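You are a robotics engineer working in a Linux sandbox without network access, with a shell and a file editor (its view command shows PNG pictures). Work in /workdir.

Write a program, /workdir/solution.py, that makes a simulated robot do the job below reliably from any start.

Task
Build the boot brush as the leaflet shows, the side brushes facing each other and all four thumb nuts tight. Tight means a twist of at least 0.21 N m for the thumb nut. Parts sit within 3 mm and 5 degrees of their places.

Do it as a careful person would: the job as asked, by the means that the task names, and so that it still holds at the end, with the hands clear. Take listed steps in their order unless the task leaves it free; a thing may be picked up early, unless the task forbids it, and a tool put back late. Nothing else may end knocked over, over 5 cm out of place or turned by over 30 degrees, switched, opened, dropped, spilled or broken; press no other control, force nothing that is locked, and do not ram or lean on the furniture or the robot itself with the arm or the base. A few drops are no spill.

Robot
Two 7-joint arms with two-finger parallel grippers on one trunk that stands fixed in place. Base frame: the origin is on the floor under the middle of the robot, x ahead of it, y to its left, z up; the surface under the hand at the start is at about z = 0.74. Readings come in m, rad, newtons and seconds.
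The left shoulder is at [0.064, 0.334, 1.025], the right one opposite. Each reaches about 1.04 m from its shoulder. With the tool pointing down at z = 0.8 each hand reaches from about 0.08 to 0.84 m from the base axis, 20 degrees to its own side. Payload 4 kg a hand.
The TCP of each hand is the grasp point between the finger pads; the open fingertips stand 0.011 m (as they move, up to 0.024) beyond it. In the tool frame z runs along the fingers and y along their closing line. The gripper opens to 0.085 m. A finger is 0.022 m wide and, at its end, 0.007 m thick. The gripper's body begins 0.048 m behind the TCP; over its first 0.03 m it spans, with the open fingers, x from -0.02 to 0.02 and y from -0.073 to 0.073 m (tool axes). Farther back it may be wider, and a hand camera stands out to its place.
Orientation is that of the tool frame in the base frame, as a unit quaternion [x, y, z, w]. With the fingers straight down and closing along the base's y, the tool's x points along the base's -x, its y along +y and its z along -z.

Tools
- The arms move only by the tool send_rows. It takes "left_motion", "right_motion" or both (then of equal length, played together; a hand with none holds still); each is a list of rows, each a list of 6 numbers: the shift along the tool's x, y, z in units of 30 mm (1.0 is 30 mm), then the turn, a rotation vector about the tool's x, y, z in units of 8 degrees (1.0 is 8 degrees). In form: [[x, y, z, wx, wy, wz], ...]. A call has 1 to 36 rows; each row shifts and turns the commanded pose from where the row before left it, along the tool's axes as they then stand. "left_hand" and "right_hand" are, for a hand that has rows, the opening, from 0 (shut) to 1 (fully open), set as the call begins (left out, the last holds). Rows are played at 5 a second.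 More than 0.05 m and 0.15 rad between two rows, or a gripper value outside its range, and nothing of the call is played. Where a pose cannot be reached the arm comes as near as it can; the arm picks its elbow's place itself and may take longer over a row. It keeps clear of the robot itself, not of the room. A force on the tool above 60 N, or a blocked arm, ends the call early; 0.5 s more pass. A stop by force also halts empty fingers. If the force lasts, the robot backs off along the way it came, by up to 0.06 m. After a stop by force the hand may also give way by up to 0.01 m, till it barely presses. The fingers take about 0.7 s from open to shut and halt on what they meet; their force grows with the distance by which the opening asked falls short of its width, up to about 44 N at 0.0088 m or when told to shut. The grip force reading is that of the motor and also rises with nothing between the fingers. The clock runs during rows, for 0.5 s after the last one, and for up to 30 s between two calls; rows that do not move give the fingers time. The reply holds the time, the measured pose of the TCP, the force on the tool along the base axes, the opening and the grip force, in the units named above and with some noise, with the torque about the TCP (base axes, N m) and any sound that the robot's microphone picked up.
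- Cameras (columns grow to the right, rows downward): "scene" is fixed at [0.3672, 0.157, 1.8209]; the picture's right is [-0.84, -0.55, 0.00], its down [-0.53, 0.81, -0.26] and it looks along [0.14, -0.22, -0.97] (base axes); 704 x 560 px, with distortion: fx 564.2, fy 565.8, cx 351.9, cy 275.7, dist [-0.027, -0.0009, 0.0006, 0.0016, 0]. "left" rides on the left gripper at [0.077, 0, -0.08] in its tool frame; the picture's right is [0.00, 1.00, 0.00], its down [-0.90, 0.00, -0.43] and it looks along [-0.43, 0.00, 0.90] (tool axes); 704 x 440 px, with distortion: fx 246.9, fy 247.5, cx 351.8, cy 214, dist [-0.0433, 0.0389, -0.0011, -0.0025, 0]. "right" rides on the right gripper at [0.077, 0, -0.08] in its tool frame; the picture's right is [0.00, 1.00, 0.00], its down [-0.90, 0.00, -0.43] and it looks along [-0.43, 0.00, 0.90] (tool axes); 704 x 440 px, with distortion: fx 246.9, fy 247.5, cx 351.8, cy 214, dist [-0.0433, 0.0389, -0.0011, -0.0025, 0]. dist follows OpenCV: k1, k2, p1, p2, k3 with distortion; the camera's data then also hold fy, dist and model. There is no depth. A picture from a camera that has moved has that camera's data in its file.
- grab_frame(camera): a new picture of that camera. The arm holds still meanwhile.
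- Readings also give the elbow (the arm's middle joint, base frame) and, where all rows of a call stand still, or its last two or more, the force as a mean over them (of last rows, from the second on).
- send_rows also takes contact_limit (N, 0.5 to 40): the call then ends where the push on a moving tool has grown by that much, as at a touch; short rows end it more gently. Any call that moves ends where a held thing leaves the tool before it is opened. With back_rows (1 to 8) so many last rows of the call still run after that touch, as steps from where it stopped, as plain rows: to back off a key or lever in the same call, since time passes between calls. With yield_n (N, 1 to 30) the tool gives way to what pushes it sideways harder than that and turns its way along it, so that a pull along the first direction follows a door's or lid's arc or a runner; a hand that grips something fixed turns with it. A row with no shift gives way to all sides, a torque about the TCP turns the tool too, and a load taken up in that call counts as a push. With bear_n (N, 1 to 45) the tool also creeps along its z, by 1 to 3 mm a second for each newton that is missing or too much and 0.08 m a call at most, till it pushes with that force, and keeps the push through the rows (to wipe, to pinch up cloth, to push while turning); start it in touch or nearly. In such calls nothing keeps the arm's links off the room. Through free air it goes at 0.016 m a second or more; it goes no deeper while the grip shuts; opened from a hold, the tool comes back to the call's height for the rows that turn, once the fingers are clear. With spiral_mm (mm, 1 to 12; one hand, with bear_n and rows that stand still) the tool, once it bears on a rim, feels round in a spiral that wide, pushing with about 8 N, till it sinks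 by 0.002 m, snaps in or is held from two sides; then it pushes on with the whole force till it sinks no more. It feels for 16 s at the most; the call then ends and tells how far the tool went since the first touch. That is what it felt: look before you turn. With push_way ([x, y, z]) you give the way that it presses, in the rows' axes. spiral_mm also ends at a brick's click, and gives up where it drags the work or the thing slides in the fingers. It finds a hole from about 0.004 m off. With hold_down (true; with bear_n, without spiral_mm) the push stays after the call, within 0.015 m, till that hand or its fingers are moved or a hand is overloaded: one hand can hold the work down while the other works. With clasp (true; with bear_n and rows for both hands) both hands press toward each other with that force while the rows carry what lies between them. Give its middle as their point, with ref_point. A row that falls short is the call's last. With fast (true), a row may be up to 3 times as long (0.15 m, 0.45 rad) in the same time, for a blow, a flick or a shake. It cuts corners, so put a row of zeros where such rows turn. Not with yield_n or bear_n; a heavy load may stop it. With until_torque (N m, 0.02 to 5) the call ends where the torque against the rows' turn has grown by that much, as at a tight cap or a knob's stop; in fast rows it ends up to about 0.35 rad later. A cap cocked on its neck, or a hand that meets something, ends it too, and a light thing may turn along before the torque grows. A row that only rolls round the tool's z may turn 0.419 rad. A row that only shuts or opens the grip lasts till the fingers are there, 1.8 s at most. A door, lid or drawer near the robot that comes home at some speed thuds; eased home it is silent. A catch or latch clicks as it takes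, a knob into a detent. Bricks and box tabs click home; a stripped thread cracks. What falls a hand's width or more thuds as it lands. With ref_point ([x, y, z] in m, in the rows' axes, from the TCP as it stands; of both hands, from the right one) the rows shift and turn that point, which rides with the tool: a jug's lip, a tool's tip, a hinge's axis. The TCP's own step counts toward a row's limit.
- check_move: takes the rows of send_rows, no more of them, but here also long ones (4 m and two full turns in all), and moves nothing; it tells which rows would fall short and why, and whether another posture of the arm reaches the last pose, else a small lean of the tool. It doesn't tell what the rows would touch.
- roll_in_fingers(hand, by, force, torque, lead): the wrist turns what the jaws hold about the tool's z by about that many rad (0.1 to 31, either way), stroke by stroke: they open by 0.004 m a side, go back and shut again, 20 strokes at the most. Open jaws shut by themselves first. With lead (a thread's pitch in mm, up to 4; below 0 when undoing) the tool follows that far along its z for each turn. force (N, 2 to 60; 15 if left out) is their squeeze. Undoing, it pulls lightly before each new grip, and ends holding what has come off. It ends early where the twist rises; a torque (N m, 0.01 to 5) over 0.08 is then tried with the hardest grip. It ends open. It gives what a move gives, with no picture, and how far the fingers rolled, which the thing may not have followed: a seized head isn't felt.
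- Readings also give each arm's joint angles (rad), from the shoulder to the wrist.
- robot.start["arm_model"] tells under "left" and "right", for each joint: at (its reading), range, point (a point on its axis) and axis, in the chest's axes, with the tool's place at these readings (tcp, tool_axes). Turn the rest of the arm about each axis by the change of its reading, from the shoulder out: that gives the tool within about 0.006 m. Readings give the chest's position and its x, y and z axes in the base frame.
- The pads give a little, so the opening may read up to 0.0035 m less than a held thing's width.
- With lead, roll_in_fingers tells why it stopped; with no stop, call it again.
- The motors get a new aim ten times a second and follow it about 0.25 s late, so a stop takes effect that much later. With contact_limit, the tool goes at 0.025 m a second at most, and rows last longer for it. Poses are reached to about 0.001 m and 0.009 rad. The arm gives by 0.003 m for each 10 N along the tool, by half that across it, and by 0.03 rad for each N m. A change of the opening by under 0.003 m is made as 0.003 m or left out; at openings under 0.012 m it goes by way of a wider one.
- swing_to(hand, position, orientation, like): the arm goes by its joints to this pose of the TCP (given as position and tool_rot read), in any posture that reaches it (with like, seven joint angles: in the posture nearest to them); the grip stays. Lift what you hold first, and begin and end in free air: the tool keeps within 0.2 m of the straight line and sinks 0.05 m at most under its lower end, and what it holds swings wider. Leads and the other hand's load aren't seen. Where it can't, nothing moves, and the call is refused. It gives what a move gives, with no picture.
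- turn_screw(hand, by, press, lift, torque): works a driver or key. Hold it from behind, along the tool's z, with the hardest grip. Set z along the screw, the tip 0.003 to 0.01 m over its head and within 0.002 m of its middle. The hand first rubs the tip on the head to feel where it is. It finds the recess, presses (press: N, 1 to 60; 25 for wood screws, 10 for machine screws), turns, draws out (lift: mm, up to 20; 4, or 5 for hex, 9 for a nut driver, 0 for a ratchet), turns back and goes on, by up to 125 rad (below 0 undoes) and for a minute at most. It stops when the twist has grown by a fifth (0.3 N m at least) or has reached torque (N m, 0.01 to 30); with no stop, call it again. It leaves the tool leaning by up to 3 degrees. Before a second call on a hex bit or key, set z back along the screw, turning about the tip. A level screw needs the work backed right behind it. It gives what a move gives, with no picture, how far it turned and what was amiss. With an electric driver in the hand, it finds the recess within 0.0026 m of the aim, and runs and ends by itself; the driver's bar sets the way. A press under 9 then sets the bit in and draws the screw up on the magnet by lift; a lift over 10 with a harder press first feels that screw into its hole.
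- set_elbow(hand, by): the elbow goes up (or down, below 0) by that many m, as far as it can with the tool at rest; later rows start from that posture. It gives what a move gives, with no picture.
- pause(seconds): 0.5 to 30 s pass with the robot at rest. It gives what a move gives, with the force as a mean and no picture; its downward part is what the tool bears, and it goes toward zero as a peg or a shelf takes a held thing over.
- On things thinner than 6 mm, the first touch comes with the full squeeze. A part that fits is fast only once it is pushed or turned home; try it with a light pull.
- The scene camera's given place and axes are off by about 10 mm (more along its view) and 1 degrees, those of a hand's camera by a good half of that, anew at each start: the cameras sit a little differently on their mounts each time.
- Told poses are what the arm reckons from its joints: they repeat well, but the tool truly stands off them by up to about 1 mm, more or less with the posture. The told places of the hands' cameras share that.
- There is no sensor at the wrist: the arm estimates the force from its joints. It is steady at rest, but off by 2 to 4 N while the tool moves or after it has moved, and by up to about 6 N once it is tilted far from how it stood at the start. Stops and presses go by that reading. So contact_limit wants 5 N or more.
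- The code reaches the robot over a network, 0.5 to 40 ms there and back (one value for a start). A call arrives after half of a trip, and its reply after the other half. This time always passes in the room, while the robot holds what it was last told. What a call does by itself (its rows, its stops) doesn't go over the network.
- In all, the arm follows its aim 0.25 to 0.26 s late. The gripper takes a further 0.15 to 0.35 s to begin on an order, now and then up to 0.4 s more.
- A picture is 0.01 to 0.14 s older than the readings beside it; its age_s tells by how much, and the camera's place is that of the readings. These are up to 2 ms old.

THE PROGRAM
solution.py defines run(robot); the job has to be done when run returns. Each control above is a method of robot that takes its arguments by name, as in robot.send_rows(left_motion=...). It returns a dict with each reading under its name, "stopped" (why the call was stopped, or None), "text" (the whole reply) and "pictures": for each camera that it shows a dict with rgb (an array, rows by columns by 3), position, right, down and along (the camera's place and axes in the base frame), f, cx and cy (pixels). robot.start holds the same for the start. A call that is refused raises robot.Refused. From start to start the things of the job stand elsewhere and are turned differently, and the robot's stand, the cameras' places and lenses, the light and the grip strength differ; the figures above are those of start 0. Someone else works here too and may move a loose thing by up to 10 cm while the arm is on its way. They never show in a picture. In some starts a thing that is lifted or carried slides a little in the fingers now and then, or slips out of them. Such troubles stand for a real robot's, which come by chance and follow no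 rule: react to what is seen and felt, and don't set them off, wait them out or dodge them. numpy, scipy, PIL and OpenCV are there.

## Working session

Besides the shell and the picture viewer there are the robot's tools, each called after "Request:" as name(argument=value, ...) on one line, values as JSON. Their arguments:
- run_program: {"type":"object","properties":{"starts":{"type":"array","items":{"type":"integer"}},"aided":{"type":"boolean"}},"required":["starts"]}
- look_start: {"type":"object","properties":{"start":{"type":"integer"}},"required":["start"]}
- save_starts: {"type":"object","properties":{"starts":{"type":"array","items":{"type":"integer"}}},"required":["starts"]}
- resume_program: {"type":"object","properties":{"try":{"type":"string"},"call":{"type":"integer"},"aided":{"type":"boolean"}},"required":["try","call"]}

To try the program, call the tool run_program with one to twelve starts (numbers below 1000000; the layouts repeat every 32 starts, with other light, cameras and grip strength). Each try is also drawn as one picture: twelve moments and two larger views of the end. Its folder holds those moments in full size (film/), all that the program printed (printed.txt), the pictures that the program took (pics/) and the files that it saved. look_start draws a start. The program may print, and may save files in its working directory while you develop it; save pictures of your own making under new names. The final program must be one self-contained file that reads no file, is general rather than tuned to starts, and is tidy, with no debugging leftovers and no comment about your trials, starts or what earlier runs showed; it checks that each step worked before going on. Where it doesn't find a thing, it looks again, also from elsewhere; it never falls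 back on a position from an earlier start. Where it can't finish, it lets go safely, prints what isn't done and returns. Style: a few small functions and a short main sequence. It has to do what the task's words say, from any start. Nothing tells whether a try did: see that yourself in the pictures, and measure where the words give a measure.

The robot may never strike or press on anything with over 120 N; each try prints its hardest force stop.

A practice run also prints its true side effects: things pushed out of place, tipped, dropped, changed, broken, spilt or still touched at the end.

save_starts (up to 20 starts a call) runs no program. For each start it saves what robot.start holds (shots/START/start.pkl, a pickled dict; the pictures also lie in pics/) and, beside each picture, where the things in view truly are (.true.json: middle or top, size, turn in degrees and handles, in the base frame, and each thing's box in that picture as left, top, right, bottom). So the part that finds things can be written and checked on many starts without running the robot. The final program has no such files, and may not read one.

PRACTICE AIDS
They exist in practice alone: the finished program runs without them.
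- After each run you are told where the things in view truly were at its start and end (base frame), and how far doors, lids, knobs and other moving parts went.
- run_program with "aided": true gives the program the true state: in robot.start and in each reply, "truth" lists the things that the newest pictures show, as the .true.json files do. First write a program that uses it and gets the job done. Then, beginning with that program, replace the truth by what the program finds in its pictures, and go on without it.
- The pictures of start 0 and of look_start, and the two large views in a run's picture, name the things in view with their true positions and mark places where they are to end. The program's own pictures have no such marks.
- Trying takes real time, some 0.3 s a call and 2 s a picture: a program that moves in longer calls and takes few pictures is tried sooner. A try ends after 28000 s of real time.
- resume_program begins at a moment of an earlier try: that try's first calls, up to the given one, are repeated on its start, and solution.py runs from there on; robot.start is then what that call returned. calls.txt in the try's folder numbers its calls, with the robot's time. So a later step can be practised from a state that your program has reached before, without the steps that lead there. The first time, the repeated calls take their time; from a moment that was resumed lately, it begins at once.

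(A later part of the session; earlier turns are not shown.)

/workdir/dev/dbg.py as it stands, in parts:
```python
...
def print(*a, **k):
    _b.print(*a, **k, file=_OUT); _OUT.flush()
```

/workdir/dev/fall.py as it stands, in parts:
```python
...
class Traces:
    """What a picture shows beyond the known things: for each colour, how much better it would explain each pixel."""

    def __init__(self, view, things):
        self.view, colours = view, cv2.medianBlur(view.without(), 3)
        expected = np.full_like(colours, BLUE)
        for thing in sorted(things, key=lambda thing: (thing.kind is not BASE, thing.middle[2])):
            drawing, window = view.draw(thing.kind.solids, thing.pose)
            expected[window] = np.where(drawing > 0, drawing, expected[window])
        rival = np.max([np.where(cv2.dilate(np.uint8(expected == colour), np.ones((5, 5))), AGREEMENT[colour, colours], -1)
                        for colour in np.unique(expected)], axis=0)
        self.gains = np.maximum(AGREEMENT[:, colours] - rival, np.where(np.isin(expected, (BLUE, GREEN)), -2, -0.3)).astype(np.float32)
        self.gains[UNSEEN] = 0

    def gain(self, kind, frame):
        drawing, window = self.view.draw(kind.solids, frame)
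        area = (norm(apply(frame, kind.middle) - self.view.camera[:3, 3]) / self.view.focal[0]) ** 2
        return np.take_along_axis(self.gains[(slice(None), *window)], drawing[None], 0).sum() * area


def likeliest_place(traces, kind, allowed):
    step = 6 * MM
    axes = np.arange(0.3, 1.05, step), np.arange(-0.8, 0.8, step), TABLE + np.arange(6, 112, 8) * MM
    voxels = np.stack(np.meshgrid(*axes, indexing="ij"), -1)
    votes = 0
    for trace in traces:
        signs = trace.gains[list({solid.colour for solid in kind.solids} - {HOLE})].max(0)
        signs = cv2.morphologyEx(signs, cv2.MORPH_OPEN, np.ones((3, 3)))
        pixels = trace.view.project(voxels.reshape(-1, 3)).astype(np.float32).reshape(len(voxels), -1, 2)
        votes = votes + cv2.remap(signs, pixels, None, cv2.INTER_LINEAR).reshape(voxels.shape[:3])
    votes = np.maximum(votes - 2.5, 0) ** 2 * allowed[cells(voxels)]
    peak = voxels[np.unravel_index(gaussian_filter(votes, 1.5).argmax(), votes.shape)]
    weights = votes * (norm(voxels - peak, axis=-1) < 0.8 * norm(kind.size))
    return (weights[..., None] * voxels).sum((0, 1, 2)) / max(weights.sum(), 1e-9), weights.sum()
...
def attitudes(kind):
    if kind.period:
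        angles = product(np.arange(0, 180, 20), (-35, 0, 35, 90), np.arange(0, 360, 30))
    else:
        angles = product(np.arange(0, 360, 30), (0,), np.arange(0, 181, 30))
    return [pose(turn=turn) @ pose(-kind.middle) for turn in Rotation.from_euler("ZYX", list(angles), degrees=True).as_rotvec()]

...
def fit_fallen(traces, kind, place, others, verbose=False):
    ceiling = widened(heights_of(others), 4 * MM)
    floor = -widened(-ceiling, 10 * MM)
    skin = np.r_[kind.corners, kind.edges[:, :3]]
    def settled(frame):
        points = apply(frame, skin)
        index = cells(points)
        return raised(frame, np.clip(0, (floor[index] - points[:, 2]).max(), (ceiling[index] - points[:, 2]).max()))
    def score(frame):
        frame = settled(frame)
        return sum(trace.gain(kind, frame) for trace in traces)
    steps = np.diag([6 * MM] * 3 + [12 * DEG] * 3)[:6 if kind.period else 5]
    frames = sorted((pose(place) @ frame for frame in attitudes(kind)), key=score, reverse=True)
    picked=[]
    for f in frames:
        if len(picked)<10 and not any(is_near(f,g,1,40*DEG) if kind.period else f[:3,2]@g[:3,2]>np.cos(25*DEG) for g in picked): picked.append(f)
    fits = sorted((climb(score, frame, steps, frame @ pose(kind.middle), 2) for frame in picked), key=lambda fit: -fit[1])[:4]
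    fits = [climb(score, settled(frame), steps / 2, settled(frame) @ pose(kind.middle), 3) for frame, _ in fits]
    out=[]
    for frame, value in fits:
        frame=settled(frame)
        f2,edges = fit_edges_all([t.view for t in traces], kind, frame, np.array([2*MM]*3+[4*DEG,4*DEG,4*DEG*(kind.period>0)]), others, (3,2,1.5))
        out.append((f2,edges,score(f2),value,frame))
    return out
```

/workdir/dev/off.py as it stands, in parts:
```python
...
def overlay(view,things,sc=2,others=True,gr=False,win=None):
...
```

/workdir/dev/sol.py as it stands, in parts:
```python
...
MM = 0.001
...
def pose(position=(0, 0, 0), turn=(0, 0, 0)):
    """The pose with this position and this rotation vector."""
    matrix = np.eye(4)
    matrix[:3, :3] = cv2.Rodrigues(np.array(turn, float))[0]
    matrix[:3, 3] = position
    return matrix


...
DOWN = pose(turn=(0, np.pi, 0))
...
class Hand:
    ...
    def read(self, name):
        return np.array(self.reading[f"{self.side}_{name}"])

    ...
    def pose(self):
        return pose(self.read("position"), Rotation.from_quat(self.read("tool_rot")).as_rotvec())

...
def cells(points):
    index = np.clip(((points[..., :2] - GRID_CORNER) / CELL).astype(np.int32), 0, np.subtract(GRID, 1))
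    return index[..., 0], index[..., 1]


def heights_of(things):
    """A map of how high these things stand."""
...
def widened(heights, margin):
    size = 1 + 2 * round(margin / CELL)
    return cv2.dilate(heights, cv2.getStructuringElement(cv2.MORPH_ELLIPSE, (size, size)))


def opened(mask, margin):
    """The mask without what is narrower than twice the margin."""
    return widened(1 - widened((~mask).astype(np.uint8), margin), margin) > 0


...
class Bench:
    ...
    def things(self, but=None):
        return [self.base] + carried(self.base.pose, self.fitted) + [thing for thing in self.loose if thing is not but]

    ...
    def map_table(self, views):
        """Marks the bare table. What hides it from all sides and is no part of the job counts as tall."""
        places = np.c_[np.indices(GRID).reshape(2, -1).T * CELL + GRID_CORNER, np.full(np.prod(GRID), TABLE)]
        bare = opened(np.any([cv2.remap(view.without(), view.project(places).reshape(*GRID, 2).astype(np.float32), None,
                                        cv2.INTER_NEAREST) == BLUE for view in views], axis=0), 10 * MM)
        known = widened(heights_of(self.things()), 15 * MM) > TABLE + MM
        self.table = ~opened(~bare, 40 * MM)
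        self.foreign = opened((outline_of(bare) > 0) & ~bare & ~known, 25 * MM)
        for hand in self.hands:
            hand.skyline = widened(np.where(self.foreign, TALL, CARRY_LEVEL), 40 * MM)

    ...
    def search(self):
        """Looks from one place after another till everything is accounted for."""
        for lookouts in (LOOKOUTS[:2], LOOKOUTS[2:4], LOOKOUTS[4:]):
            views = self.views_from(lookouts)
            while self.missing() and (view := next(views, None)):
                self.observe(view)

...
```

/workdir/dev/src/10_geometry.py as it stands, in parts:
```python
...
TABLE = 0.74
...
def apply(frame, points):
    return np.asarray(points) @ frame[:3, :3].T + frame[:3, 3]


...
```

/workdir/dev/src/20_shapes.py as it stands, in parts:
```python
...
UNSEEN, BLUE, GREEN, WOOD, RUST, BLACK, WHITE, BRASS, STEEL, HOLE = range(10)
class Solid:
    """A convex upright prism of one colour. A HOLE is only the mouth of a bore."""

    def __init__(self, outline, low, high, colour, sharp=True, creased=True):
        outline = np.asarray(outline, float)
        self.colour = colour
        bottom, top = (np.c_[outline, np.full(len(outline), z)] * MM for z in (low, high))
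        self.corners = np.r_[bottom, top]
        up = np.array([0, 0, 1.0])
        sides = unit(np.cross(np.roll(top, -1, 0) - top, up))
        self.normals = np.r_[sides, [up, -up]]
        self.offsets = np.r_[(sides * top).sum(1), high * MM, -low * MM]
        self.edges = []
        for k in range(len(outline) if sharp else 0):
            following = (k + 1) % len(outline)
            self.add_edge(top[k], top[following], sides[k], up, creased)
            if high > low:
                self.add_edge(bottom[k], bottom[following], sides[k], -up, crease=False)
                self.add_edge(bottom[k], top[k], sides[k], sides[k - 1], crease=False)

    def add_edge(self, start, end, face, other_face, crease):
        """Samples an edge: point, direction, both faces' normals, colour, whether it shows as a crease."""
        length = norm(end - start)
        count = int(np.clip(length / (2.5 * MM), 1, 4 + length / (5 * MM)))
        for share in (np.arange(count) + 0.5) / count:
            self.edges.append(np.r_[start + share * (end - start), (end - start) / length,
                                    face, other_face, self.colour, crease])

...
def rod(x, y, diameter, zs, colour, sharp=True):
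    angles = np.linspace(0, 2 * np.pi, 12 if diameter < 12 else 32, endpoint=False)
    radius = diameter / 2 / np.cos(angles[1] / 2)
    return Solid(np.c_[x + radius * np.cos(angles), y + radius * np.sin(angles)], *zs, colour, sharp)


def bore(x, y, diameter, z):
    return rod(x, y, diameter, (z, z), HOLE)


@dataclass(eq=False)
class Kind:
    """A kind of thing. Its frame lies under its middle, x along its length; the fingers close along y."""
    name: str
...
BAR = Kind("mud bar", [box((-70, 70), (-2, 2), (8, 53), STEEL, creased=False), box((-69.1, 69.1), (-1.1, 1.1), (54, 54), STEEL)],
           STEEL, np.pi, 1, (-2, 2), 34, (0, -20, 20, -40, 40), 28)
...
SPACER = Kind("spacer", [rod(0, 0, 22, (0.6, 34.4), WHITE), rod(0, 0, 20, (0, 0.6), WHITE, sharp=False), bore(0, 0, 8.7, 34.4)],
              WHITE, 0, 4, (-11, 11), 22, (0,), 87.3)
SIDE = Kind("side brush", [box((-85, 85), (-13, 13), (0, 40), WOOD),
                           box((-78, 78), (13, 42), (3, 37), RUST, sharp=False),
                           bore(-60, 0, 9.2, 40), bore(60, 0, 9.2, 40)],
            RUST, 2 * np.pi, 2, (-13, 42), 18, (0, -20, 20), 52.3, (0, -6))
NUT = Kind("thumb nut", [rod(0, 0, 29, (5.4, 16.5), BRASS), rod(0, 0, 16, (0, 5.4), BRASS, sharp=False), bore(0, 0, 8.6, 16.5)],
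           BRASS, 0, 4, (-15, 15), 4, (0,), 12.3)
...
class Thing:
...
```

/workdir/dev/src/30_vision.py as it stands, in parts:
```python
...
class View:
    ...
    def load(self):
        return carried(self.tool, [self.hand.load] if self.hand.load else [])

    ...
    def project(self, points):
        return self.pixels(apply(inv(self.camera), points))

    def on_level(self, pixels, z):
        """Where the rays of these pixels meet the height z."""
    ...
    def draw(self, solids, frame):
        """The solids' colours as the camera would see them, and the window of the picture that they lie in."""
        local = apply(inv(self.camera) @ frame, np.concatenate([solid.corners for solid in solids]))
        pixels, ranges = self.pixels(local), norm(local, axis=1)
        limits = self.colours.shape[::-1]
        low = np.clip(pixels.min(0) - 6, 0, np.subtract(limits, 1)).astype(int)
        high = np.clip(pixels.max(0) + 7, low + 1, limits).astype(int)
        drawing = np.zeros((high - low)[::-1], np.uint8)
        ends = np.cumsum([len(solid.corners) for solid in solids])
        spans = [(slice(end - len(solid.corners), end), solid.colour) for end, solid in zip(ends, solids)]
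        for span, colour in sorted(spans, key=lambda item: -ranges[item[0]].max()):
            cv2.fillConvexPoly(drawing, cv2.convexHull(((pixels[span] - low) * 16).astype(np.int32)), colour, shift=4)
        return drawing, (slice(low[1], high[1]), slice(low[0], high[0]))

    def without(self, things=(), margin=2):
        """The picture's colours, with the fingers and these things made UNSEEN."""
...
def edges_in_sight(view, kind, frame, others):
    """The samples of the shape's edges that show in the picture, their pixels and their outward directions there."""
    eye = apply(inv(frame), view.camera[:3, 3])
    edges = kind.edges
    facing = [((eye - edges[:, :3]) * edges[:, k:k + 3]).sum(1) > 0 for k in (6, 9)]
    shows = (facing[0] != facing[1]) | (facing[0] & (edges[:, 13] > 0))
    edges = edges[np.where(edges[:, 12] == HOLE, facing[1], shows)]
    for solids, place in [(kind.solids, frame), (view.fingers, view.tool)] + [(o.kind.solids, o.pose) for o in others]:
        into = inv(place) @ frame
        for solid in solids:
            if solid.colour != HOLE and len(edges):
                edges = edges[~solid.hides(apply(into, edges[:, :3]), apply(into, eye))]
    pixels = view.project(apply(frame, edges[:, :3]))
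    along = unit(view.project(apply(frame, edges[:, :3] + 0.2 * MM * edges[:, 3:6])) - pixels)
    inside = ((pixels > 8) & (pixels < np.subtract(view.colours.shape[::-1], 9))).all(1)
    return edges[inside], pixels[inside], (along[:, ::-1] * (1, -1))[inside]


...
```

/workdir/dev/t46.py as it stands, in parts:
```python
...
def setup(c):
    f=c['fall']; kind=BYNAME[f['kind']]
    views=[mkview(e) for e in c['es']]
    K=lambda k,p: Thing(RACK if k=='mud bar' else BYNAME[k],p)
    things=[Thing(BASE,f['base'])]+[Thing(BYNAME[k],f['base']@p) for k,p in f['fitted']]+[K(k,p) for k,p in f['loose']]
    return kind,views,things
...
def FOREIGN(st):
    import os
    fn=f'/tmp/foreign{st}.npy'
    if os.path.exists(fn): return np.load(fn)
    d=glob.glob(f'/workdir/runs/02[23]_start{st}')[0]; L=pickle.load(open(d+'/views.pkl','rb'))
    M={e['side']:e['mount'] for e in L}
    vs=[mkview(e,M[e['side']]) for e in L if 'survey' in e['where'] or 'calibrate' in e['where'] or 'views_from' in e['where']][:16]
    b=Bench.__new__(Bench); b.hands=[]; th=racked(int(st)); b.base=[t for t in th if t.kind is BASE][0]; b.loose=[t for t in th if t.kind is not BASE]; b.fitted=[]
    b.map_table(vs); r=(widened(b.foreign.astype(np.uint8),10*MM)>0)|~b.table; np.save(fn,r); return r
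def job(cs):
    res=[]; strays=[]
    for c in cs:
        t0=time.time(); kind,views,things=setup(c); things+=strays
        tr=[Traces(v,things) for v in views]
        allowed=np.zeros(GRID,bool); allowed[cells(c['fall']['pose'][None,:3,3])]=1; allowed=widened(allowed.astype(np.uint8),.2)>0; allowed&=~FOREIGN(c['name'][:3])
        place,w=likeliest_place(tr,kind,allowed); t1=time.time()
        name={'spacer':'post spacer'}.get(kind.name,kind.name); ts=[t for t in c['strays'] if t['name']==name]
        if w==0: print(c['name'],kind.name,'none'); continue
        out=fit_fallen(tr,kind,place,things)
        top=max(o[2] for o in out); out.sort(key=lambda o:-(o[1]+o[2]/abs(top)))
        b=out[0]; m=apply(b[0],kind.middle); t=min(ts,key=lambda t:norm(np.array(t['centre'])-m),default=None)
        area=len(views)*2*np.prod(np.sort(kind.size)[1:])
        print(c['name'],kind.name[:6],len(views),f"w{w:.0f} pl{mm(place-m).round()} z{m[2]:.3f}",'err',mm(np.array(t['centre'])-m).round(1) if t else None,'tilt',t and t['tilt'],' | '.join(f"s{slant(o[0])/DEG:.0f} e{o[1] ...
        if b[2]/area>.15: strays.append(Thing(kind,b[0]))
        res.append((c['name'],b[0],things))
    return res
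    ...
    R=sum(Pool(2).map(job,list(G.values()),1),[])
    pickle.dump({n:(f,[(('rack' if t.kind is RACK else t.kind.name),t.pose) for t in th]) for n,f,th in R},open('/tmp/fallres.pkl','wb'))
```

```bash
cd /workdir/dev; python3 - <<'E'
s=open('src/60_bench.py').read()
s=s.replace("self.table = ~opened(~bare, 40 * MM)","self.table = ~opened(~bare & ~known, 40 * MM)")
open('src/60_bench.py','w').write(s)
s=open('t46.py').read()
s=s.replace("b.map_table(vs); r=","b.map_table(vs); cv2.imwrite(f'/tmp/map{st}.png',np.dstack([b.table*120,b.foreign*255,(heights_of(b.things())>.741)*255]).astype(np.uint8)[130:600,::][::-1,::-1]); r=")
open('t46.py','w').write(s)
E
cat src/[0-9]*.py > sol.py; rm /tmp/foreign*.npy
export OMP_NUM_THREADS=1 OPENBLAS_NUM_THREADS=1; timeout 570 python3 t46.py 2>&1 | sort > /tmp/o46.txt; python3 - <<'E'
import re
for l in open('/tmp/o46.txt'):
    m=re.search(r'err \[(.*?)\]',l)
    if m and max(abs(float(x)) for x in m.group(1).split())<1.6: continue
    print(l[:150].rstrip())
import cv2,glob,numpy as np
ims=[cv2.resize(cv2.imread(f),None,fx=.45,fy=.45) for f in sorted(glob.glob('/tmp/map2*.png'))[:12]]
cv2.imwrite('/tmp/a.png',np.vstack([np.hstack(ims[k:k+3]) for k in range(0,12,3)]))
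E
```

```text
212_37 mud ba 7 w288 pl[-15.   6.   5.] z0.842 err [-207.1    1.6  -65. ] tilt 0 s128 e0.24 g0.20 | s145 e0.31 g0.18 | s51 e0.23 g0.20 t2+3
225_41 mud ba 6 w1362 pl[-66. -10.  37.] z0.793 err [-257.1   34.3   -1.7] tilt 12 s154 e0.45 g0.83 | s174 e0.32 g0.56 | s153 e0.24 g0.22 t3+3
225_49 spacer 2 w122 pl[ 2. -7.  6.] z0.754 err [-0.2 -0.2 -2.7] tilt 90 s91 e0.95 g1.19 | s91 e0.91 g1.19 | s92 e0.74 g1.21 t1+1
225_53 side b 7 w295258 pl[ -9.  -2. -18.] z0.813 err [1.6 0.4 2.8] tilt 15 s168 e0.65 g0.96 | s172 e0.49 g1.00 | s169 e0.33 g1.00 t1+7
225_62 thumb  7 w276 pl[-25. -22.  38.] z0.766 err None tilt None s89 e0.30 g0.21 | s90 e0.28 g0.21 | s79 e0.24 g0.21 t1+2
225_71 spacer 3 w945 pl[ 1. -0.  6.] z0.751 err None tilt None s96 e0.81 g1.16 | s96 e0.81 g1.16 | s95 e0.80 g1.17 t1+1
225_76 side b 4 w43419 pl[ 2.  5. -1.] z0.775 err None tilt None s92 e0.73 g0.73 | s92 e0.73 g0.73 | s92 e0.72 g0.73 t1+4
225_82 thumb  4 w1688 pl[ 0. -2.  7.] z0.748 err None tilt None s176 e0.86 g0.96 | s177 e0.85 g0.97 | s177 e0.83 g0.97 t1+1
225_88 spacer none
227_33 mud ba 5 w2439 pl[-70.  30.  56.] z0.757 err [-266.    75.9   51.2] tilt 23 s120 e0.70 g1.20 | s120 e0.68 g1.20 | s58 e0.52 g1.21 t3+3
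227_53 thumb  6 w2144 pl[0. 0. 3.] z0.749 err None tilt None s178 e0.79 g0.91 | s178 e0.79 g0.91 | s179 e0.78 g0.92 t1+1
227_61 spacer 3 w864 pl[-0. -1.  4.] z0.751 err None tilt None s94 e0.90 g1.21 | s91 e0.85 g1.23 | s90 e0.84 g1.23 t1+1
227_81 thumb  3 w1 pl[27.  7. 27.] z0.755 err None tilt None s124 e0.54 g0.07 | s124 e0.43 g0.08 | s124 e0.45 g0.07 t1+1
230_87 thumb  5 w175 pl[-46.  -9.  66.] z0.770 err None tilt None s116 e0.04 g-0.21 | s48 e0.07 g-0.22 | s47 e0.06 g-0.23 t1+1
230_94 thumb  4 w1099 pl[ 0.  0. -3.] z0.845 err None tilt None s1 e0.88 g0.81 | s1 e0.88 g0.81 | s1 e0.86 g0.81 t1+1
232_103 thumb  6 w0 pl[  0. -76.  92.] z0.754 err [-209.3    1.    47.2] tilt 0 s58 e0.00 g-0.00 | s33 e0.00 g-0.01 | s50 e0.00 g-0.02 t1+2
239_69 thumb  4 w351 pl[ 4. -0.  8.] z0.778 err [ 3.6 -1.5 -2.4] tilt 91 s122 e0.59 g0.35 | s52 e0.46 g0.34 | s130 e0.44 g0.35 t2+1
245_67 spacer 5 w2573 pl[-24.  16.  22.] z0.756 err [-204.9   41.4   14.9] tilt 0 s74 e0.42 g2.08 | s97 e0.49 g1.87 | s84 e0.39 g2.07 t1+1
245_74 side brush none
246_45 spacer 7 w2102 pl[-47.  81.  58.] z0.754 err [-204.8  247.9   10.9] tilt 90 s95 e0.49 g2.53 | s94 e0.45 g2.50 | s94 e0.42 g2.55 t1+3
246_63 thumb  7 w7468 pl[-0. -2.  7.] z0.750 err [-0.1 -2.7  5.3] tilt 146 s32 e0.78 g0.82 | s31 e0.77 g0.82 | s33 e0.75 g0.82 t1+2
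249_83 thumb  7 w8 pl[ 9. -8. -4.] z0.768 err [  11.3 -420.8  -12.9] tilt 90 s57 e0.25 g0.02 | s58 e0.16 g0.02 | s58 e0.25 g0.02 t1+2
249_92 spacer 7 w8736 pl[-53. -53.  35.] z0.762 err [-229.6  -53.7    9.2] tilt 0 s27 e0.32 g2.22 | s23 e0.25 g2.24 | s155 e0.24 g2.20 t1+2
251_50 spacer 4 w1337 pl[-1. -0.  5.] z0.757 err None tilt None s0 e0.88 g0.89 | s0 e0.88 g0.89 | s0 e0.88 g0.88 t3+1
251_56 side b 3 w20138 pl[-1. -0. 11.] z0.767 err None tilt None s90 e0.99 g0.98 | s90 e0.99 g0.98 | s90 e0.99 g0.98 t1+2
251_61 thumb  7 w6322 pl[-0. -0. -3.] z0.845 err None tilt None s2 e0.75 g0.84 | s2 e0.74 g0.84 | s1 e0.74 g0.83 t1+2
251_70 spacer 4 w2783 pl[-38.  17.  30.] z0.759 err None tilt None s117 e0.35 g3.89 | s119 e0.30 g3.89 | s84 e0.20 g4.04 t1+1
251_90 thumb  6 w4557 pl[0. 0. 6.] z0.748 err None tilt None s178 e0.88 g0.85 | s177 e0.88 g0.85 | s175 e0.87 g0.85 t1+1
253_37 mud ba 4 w15623 pl[ 0.  4. 19.] z0.739 err [0.  1.2 2.7] tilt 90 s86 e0.71 g0.95 | s86 e0.71 g0.95 | s97 e0.68 g0.94 t1+2
```

View /tmp/a.png

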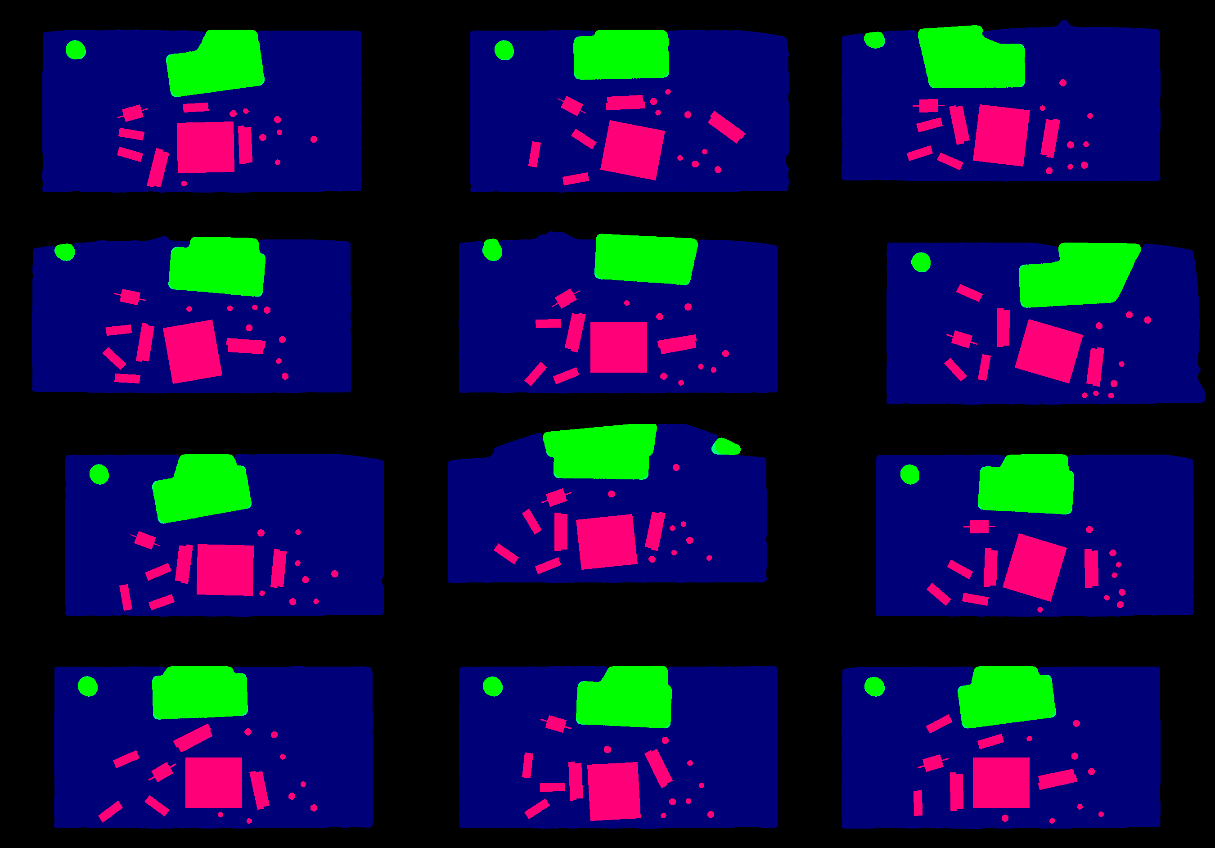

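```bash
cd /workdir/dev; python3 - <<'E'
s=open('fall.py').read()
s=s.replace('''    def __init__(self, view, things):
        self.view, colours = view, cv2.medianBlur(view.without(), 3)
''','''    def __init__(self, view, things, table):
        pixels = np.stack(np.meshgrid(*(np.arange(1.5, size, 4) for size in view.colours.shape[::-1])), -1)
        on_table = table[cells(view.on_level(pixels.reshape(-1, 2), TABLE))].reshape(pixels.shape[:2])
        self.view, colours = view, cv2.medianBlur(view.without(), 3) * on_table.repeat(4, 0).repeat(4, 1)
''')
s=s.replace("def likeliest_place(traces, kind, allowed):","def likeliest_place(traces, kind):").replace(" * allowed[cells(voxels)]","")
open('fall.py','w').write(s)
s=open('t46.py').read()
s=s.replace("Traces(v,things)","Traces(v,things,widened(FOREIGN(c['name'][:3]).astype(np.uint8),6*MM)==0)").replace("likeliest_place(tr,kind,allowed)","likeliest_place(tr,kind)")
s=s.replace("if b[2]/area>.15:","if b[2]/area>.15 and b[1]>.55:")
open('t46.py','w').write(s)
E
cat > bad46.py <<'E'
import re
for l in open('/tmp/o46.txt'):
    m=re.search(r'err \[(.*?)\]',l)
    if m and max(abs(float(x)) for x in m.group(1).split())<1.6: continue
    print(l[:150].rstrip())
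E
export OMP_NUM_THREADS=1 OPENBLAS_NUM_THREADS=1; timeout 570 python3 t46.py 2>&1 | sort > /tmp/o46.txt; python3 bad46.py
cat > t47.py <<'E'
from t46 import *
R=pickle.load(open('/tmp/fallres.pkl','rb')); CC={c['name']:c for c in C}
rows=[]
for n in sys.argv[1:]:
    c=CC[n]; kind,views,things=setup(c); f=R[n][0]; p=apply(f,kind.middle)
    sc=2 if kind.period else 4
    ims=[overlay(v,[Thing(kind,f)],sc,win=(v.project(p[None])[0],150)) for v in views[:6]]
    ims+=[np.zeros_like(ims[0])]*(6-len(ims)); r=np.hstack(ims); cv2.putText(r,n,(2,14),0,.5,(255,0,0),1); rows.append(r)
cv2.imwrite('/tmp/a.png',np.vstack(rows)[...,::-1])
E
python3 t47.py 225_82 227_53 246_63 239_69
```

```text
212_37 mud ba 7 w457 pl[  3. -13.   7.] z0.793 err [  1.9   4.8 -16.1] tilt 0 s26 e0.35 g-0.10 | s160 e0.36 g-0.11 | s19 e0.30 g-0.11 t1+4
225_41 mud ba 6 w552 pl[-1. -1. 17.] z0.792 err [-3.6 -2.6 -0.5] tilt 12 s14 e0.59 g0.02 | s170 e0.54 g-0.01 | s2 e0.33 g-0.01 t1+3
225_49 spacer 2 w205 pl[ 0. -0.  6.] z0.753 err [-0.2 -0.2 -2.3] tilt 90 s92 e0.93 g1.50 | s92 e0.93 g1.50 | s92 e0.91 g1.50 t1+1
225_62 thumb  7 w264 pl[-26. -22.  38.] z0.767 err None tilt None s89 e0.27 g0.21 | s89 e0.28 g0.21 | s82 e0.22 g0.21 t1+2
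225_71 spacer 3 w945 pl[ 1. -0.  6.] z0.751 err None tilt None s96 e0.81 g1.16 | s96 e0.81 g1.16 | s95 e0.80 g1.17 t1+1
225_76 side b 4 w43419 pl[ 2.  5. -1.] z0.775 err None tilt None s92 e0.73 g0.73 | s92 e0.73 g0.73 | s92 e0.72 g0.73 t1+4
225_82 thumb  4 w1688 pl[ 0. -2.  7.] z0.748 err None tilt None s176 e0.86 g0.96 | s177 e0.85 g0.97 | s177 e0.83 g0.97 t1+1
225_88 spacer none
227_53 thumb  6 w2144 pl[0. 0. 3.] z0.749 err None tilt None s178 e0.79 g0.91 | s178 e0.79 g0.91 | s179 e0.78 g0.92 t1+1
227_61 spacer 3 w864 pl[-0. -1.  4.] z0.751 err None tilt None s94 e0.90 g1.21 | s91 e0.85 g1.23 | s90 e0.84 g1.23 t1+1
227_81 thumb nut none
230_87 thumb  5 w22 pl[ -2.  10. -11.] z0.775 err None tilt None s132 e0.23 g0.28 | s124 e0.24 g0.28 | s43 e0.23 g0.28 t1+1
230_94 thumb  4 w916 pl[-1.  0. -4.] z0.845 err None tilt None s1 e0.88 g0.72 | s1 e0.87 g0.72 | s1 e0.85 g0.72 t1+1
232_103 thumb  6 w0 pl[-12.  -9.   1.] z0.801 err [-102.2   61.3  -52.7] tilt 0 s107 e0.50 g0.13 | s107 e0.41 g0.14 | s24 e0.50 g0.12 t1+2
239_69 thumb  4 w351 pl[ 4. -0.  8.] z0.778 err [ 3.6 -1.5 -2.4] tilt 91 s122 e0.59 g0.35 | s52 e0.46 g0.34 | s130 e0.44 g0.35 t1+1
245_74 side brush none
246_63 thumb  7 w7468 pl[-0. -2.  7.] z0.750 err [-0.1 -2.7  5.3] tilt 146 s32 e0.78 g0.82 | s31 e0.77 g0.82 | s33 e0.75 g0.82 t1+2
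249_83 thumb  7 w8 pl[ 9. -8. -4.] z0.768 err [  11.3 -420.8  -12.9] tilt 90 s57 e0.25 g0.02 | s58 e0.16 g0.02 | s58 e0.25 g0.02 t1+2
251_50 spacer 4 w1337 pl[-1. -0.  5.] z0.757 err None tilt None s0 e0.88 g0.89 | s0 e0.88 g0.89 | s0 e0.88 g0.88 t1+1
251_56 side b 3 w20138 pl[-1. -0. 11.] z0.767 err None tilt None s90 e0.99 g0.98 | s90 e0.99 g0.98 | s90 e0.99 g0.98 t1+2
251_61 thumb  7 w6322 pl[-0. -0. -3.] z0.845 err None tilt None s2 e0.75 g0.84 | s2 e0.74 g0.84 | s1 e0.74 g0.83 t1+2
251_70 spacer 4 w549 pl[3. 3. 3.] z0.810 err None tilt None s0 e0.79 g0.65 | s179 e0.77 g0.65 | s179 e0.75 g0.63 t1+1
251_90 thumb  6 w4557 pl[0. 0. 6.] z0.748 err None tilt None s178 e0.88 g0.85 | s177 e0.88 g0.85 | s175 e0.87 g0.85 t1+1
253_37 mud ba 4 w15620 pl[ 0.  4. 19.] z0.739 err [0.  1.2 2.6] tilt 90 s86 e0.72 g0.95 | s86 e0.71 g0.95 | s97 e0.68 g0.94 t1+2
```

View /tmp/a.png

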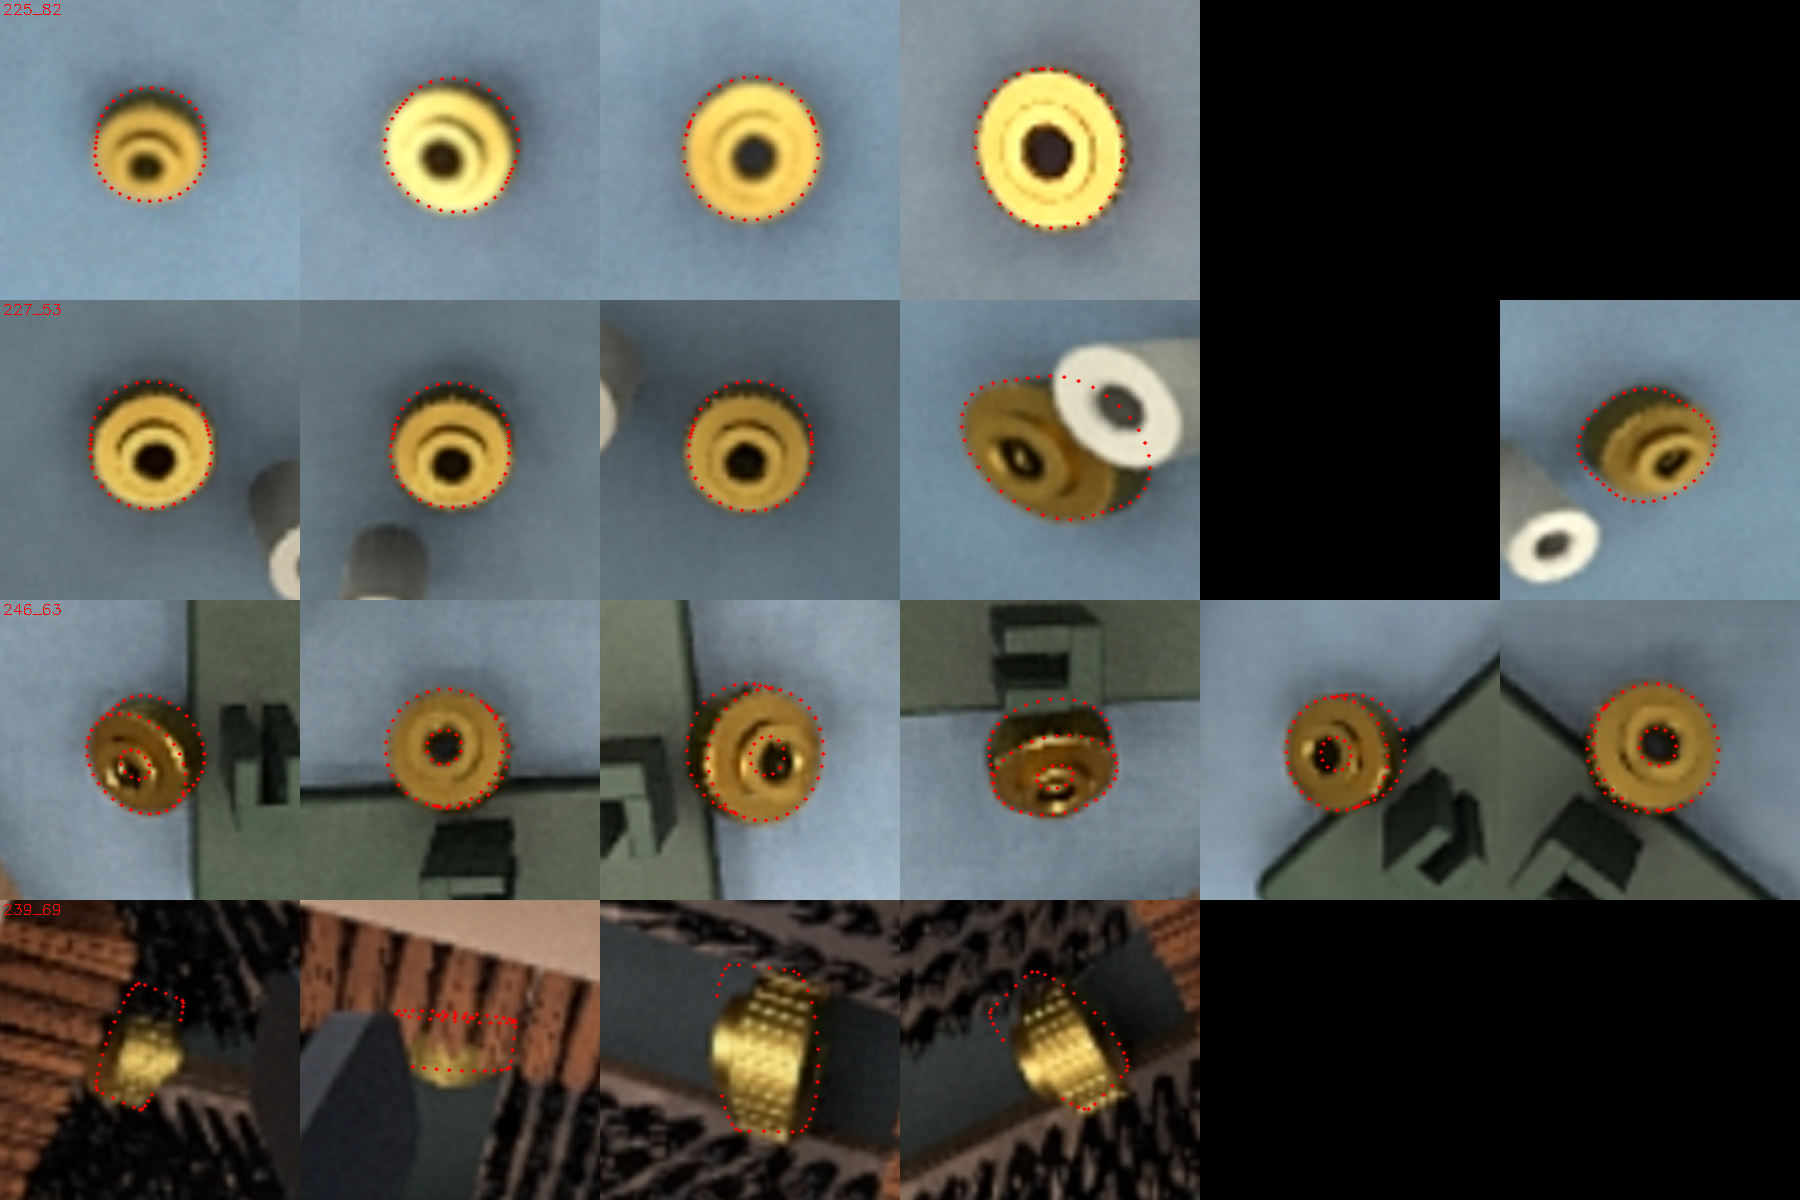

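```bash
cd /workdir/dev; python3 - <<'E'
s=open('src/20_shapes.py').read()
s=s.replace('''    """A convex upright prism of one colour. A HOLE is only the mouth of a bore."""
''','''    """A convex upright prism of one colour. A HOLE is only the mouth of a bore, an UNSEEN one a line on an underside."""
''')
s=s.replace('''            self.add_edge(top[k], top[following], sides[k], up, creased)
            if high > low:
                self.add_edge(bottom[k], bottom[following], sides[k], -up, crease=False)
''','''            self.add_edge(top[k], top[following], sides[k], -up if colour == UNSEEN else up, creased)
            if high > low:
                self.add_edge(bottom[k], bottom[following], sides[k], -up, creased)
''')
s=s.replace('''def bore(x, y, diameter, z):
    return rod(x, y, diameter, (z, z), HOLE)
''','''def bore(x, y, diameter, z):
    return rod(x, y, diameter, (z, z), HOLE)


def ring_below(diameter):
    return rod(0, 0, diameter, (0, 0), UNSEEN)
''')
s=s.replace('''rod(0, 0, 16, (0, 5.4), BRASS, sharp=False), bore(0, 0, 8.6, 16.5)],''','''rod(0, 0, 16, (0, 5.4), BRASS, sharp=False), bore(0, 0, 8.6, 16.5),
                        ring_below(8.6), ring_below(16)],''')
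open('src/20_shapes.py','w').write(s)
s=open('src/30_vision.py').read()
s=s.replace("for end, solid in zip(ends, solids)]","for end, solid in zip(ends, solids) if solid.colour]")
s=s.replace("np.where(edges[:, 12] == HOLE, facing[1], shows)","np.where(np.isin(edges[:, 12], (HOLE, UNSEEN)), facing[1], shows)")
s=s.replace("if solid.colour != HOLE and len(edges):","if solid.colour not in (HOLE, UNSEEN) and len(edges):")
open('src/30_vision.py','w').write(s)
s=open('fall.py').read()
s=s.replace("- {HOLE})","- {HOLE, UNSEEN})")
s=s.replace("drawing, window = self.view.draw(kind.solids, frame)\n        area","drawing, window = self.view.draw(kind.solids[1:] if kind is BAR and abs(frame[2, 1]) < 0.35 else kind.solids, frame)\n        area")
s=s.replace('''    def settled(frame):
''','''    def settled(frame):
        if frame[2, 2] < 0 and kind in (BAR, SPACER, SIDE):
            frame = frame @ pose(kind.middle) @ DOWN @ pose(-kind.middle)
''')
s=s.replace("frames = sorted((pose(place) @ frame for frame in attitudes(kind)), key=score, reverse=True)","frames = sorted((settled(pose(place) @ frame) for frame in attitudes(kind)), key=score, reverse=True)")
open('fall.py','w').write(s)
E
cat src/[0-9]*.py > sol.py
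export OMP_NUM_THREADS=1 OPENBLAS_NUM_THREADS=1; timeout 570 python3 t46.py 2>&1 | sort > /tmp/o46.txt; python3 bad46.py | grep -v "None.*e0.[7-9]. g.*|.*|"; grep -E "mud|thumb|sole" /tmp/o46.txt | grep -v "g0.[01].* | .* | "| cut -c1-12,30-150
```

```text
212_37 mud ba 7 w457 pl[  0. -16. -22.] z0.822 err [ -0.6   1.3 -45.4] tilt 0 s90 e0.29 g-0.00 | s90 e0.29 g-0.00 | s88 e0.22 g-0.01 t1+3
225_41 mud ba 6 w552 pl[  0.  -4. -18.] z0.827 err [ -2.8  -5.3 -35.7] tilt 12 s74 e0.21 g-0.00 | s82 e0.21 g-0.00 | s77 e0.21 g-0.00 t1+2
225_49 spacer 2 w205 pl[-0. -0.  6.] z0.754 err [-0.4  0.2 -2.9] tilt 90 s90 e0.80 g1.51 | s91 e0.78 g1.51 | s91 e0.78 g1.51 t1+1
225_53 side b 7 w285420 pl[ -5.  -2. -14.] z0.808 err [4.9 1.4 8. ] tilt 15 s8 e0.46 g0.98 | s9 e0.42 g0.98 | s9 e0.42 g0.98 t1+8
225_62 thumb  7 w18985 pl[ -8. -38.  33.] z0.791 err None tilt None s22 e0.35 g0.77 | s24 e0.33 g0.77 | s26 e0.33 g0.76 t1+2
225_88 spacer none
227_81 thumb nut none
230_87 thumb  5 w22 pl[ -2.  12. -14.] z0.778 err None tilt None s134 e0.25 g0.29 | s89 e0.32 g0.26 | s132 e0.25 g0.28 t1+1
232_103 thumb  6 w0 pl[-19. -18.   6.] z0.796 err [-109.4   52.1  -48.4] tilt 0 s107 e0.41 g0.14 | s24 e0.50 g0.12 | s81 e0.42 g0.13 t1+1
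239_69 thumb  4 w351 pl[ 3. -0.  8.] z0.778 err [ 2.5 -1.4 -2.2] tilt 91 s117 e0.48 g0.35 | s52 e0.46 g0.34 | s127 e0.41 g0.35 t1+1
245_74 side brush none
246_37 mud ba 6 w58152 pl[ 0.  4. 14.] z0.748 err [-0.4  0.1  1.9] tilt 93 s83 e0.72 g0.89 | s83 e0.71 g0.89 | s83 e0.70 g0.89 t1+3
246_63 thumb  7 w7468 pl[-0. -2.  7.] z0.750 err [-0.1 -2.7  5.3] tilt 146 s32 e0.78 g0.82 | s31 e0.77 g0.82 | s33 e0.75 g0.82 t1+1
249_83 thumb  7 w8 pl[  8. -10.  -2.] z0.766 err [  10.6 -422.6  -10.8] tilt 90 s60 e0.36 g0.02 | s57 e0.28 g0.02 | s55 e0.16 g0.01 t1+1
253_37 mud ba 4 w15620 pl[ 0.  4. 19.] z0.739 err [0.  1.2 2.7] tilt 90 s86 e0.71 g0.95 | s97 e0.68 g0.94 | s97 e0.68 g0.95 t1+2
212_37 mud b-16. -22.] z0.822 err [ -0.6   1.3 -45.4] tilt 0 s90 e0.29 g-0.00 | s90 e0.29 g-0.00 | s88 e0.22 g-0.01 t1+3
221_26 sole  -3.  2.] z0.760 err [-0.2 -0.2 -0.9] tilt 0 s1 e0.93 g0.93 | s0 e0.93 g0.93 | s0 e0.92 g0.93 t1+4
222_80 thumb. 9.] z0.748 err [ 0.4 -0.6  0.2] tilt 0 s0 e0.92 g0.90 | s0 e0.91 g0.90 | s1 e0.91 g0.90 t1+2
225_41 mud b -4. -18.] z0.827 err [ -2.8  -5.3 -35.7] tilt 12 s74 e0.21 g-0.00 | s82 e0.21 g-0.00 | s77 e0.21 g-0.00 t1+2
225_62 thumb. -38.  33.] z0.791 err None tilt None s22 e0.35 g0.77 | s24 e0.33 g0.77 | s26 e0.33 g0.76 t1+2
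225_82 thumb-2.  7.] z0.748 err None tilt None s178 e0.85 g0.97 | s179 e0.85 g0.96 | s179 e0.83 g0.97 t1+1
227_53 thumb. 3.] z0.748 err None tilt None s178 e0.72 g0.92 | s178 e0.72 g0.92 | s178 e0.72 g0.92 t1+1
227_81 thumb
230_66 thumb-0.  9.] z0.748 err [-0.9  0.1  0.3] tilt 0 s1 e0.90 g0.93 | s1 e0.89 g0.93 | s1 e0.89 g0.93 t1+1
230_81 thumb 2. -4.] z0.798 err [-0.6  0.1 -0.9] tilt 122 s121 e0.66 g0.64 | s27 e0.47 g0.65 | s14 e0.46 g0.64 t1+1
230_87 thumb12. -14.] z0.778 err None tilt None s134 e0.25 g0.29 | s89 e0.32 g0.26 | s132 e0.25 g0.28 t1+1
230_94 thumb0. -4.] z0.845 err None tilt None s1 e0.88 g0.72 | s1 e0.86 g0.72 | s1 e0.84 g0.72 t1+1
231_35 mud b-4. -5.] z0.774 err [-0.1 -0.2 -1.4] tilt 36 s34 e0.67 g0.24 | s34 e0.67 g0.24 | s90 e0.24 g-0.00 t1+3
231_62 thumb 0. -3.] z0.845 err [-0.4 -0.1  0.2] tilt 0 s1 e0.81 g0.85 | s0 e0.80 g0.85 | s0 e0.80 g0.85 t1+2
231_89 thumb 1.  2.] z0.801 err [-0.6 -0.2  0.6] tilt 0 s2 e0.82 g0.81 | s2 e0.81 g0.81 | s2 e0.81 g0.81 t1+1
232_82 thumb. 8.] z0.748 err [ 0.3  0.3 -0.2] tilt 0 s1 e0.88 g0.91 | s1 e0.88 g0.91 | s1 e0.88 g0.91 t1+1
232_88 thumb 0.  7.] z0.747 err [0.9 0.1 0.9] tilt 0 s1 e0.90 g1.12 | s1 e0.90 g1.12 | s1 e0.90 g1.12 t1+1
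232_94 thumb 1. -2.] z0.801 err [-0.2 -0.2 -0.2] tilt 0 s1 e0.88 g0.72 | s0 e0.87 g0.72 | s1 e0.85 g0.72 t1+2
239_69 thumb0.  8.] z0.778 err [ 2.5 -1.4 -2.2] tilt 91 s117 e0.48 g0.35 | s52 e0.46 g0.34 | s127 e0.41 g0.35 t1+1
239_75 thumb 0.  8.] z0.748 err [-0.1 -0.5  0. ] tilt 0 s1 e0.82 g0.91 | s1 e0.81 g0.91 | s1 e0.80 g0.91 t1+1
239_81 thumb0.  2.] z0.844 err [-0.2 -0.4  0.6] tilt 0 s2 e0.75 g0.53 | s3 e0.75 g0.53 | s2 e0.74 g0.53 t1+1
239_88 thumb-0.  9.] z0.748 err [-0.  -0.2 -0.1] tilt 0 s2 e0.71 g0.88 | s1 e0.70 g0.88 | s3 e0.70 g0.88 t1+1
245_62 thumb1.  9.] z0.749 err [-0.5 -0.1 -0.6] tilt 0 s2 e0.94 g0.89 | s3 e0.93 g0.90 | s3 e0.93 g0.89 t1+1
245_77 thumb 0.  2.] z0.801 err [-0.2 -0.4 -0.1] tilt 0 s1 e0.86 g0.82 | s1 e0.86 g0.82 | s1 e0.85 g0.82 t1+1
245_86 thumb-0.  4.] z0.755 err [-0.2 -0.4  0.2] tilt 90 s90 e0.82 g0.67 | s90 e0.82 g0.67 | s90 e0.81 g0.67 t1+1
246_28 sole   7. -7.] z0.777 err [0.2 0.5 0.3] tilt 114 s117 e0.90 g0.99 | s117 e0.89 g0.99 | s117 e0.89 g0.99 t1+3
246_37 mud b  4. 14.] z0.748 err [-0.4  0.1  1.9] tilt 93 s83 e0.72 g0.89 | s83 e0.71 g0.89 | s83 e0.70 g0.89 t1+3
246_63 thumb-2.  7.] z0.750 err [-0.1 -2.7  5.3] tilt 146 s32 e0.78 g0.82 | s31 e0.77 g0.82 | s33 e0.75 g0.82 t1+1
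249_30 sole -1.  5.] z0.759 err [ 0.1  0.3 -0.3] tilt 0 s0 e0.89 g0.80 | s1 e0.83 g0.80 | s1 e0.82 g0.81 t1+1
249_52 thumb-1.  3.] z0.755 err [-0.4 -0.5  0.3] tilt 90 s90 e0.76 g0.64 | s90 e0.76 g0.64 | s90 e0.75 g0.64 t1+1
251_61 thumb-0. -3.] z0.845 err None tilt None s2 e0.75 g0.84 | s2 e0.74 g0.84 | s1 e0.74 g0.83 t1+1
251_84 thumb-1.  8.] z0.748 err [ 0.7 -1.4 -0.2] tilt 0 s0 e0.95 g0.86 | s2 e0.94 g0.86 | s179 e0.66 g0.84 t1+1
251_90 thumb. 7.] z0.748 err None tilt None s179 e0.81 g0.85 | s179 e0.81 g0.85 | s180 e0.81 g0.85 t1+1
253_28 sole .   3. -13.] z0.778 err [ 0.2 -0.1 -0.2] tilt 19 s21 e0.89 g0.53 | s21 e0.89 g0.53 | s21 e0.88 g0.53 t1+3
253_37 mud b  4. 19.] z0.739 err [0.  1.2 2.7] tilt 90 s86 e0.71 g0.95 | s97 e0.68 g0.94 | s97 e0.68 g0.95 t1+2
253_57 thumb 2.  7.] z0.748 err [-0.1 -0.1  0.1] tilt 0 s0 e0.97 g0.93 | s0 e0.96 g0.93 | s1 e0.96 g0.93 t1+1
```

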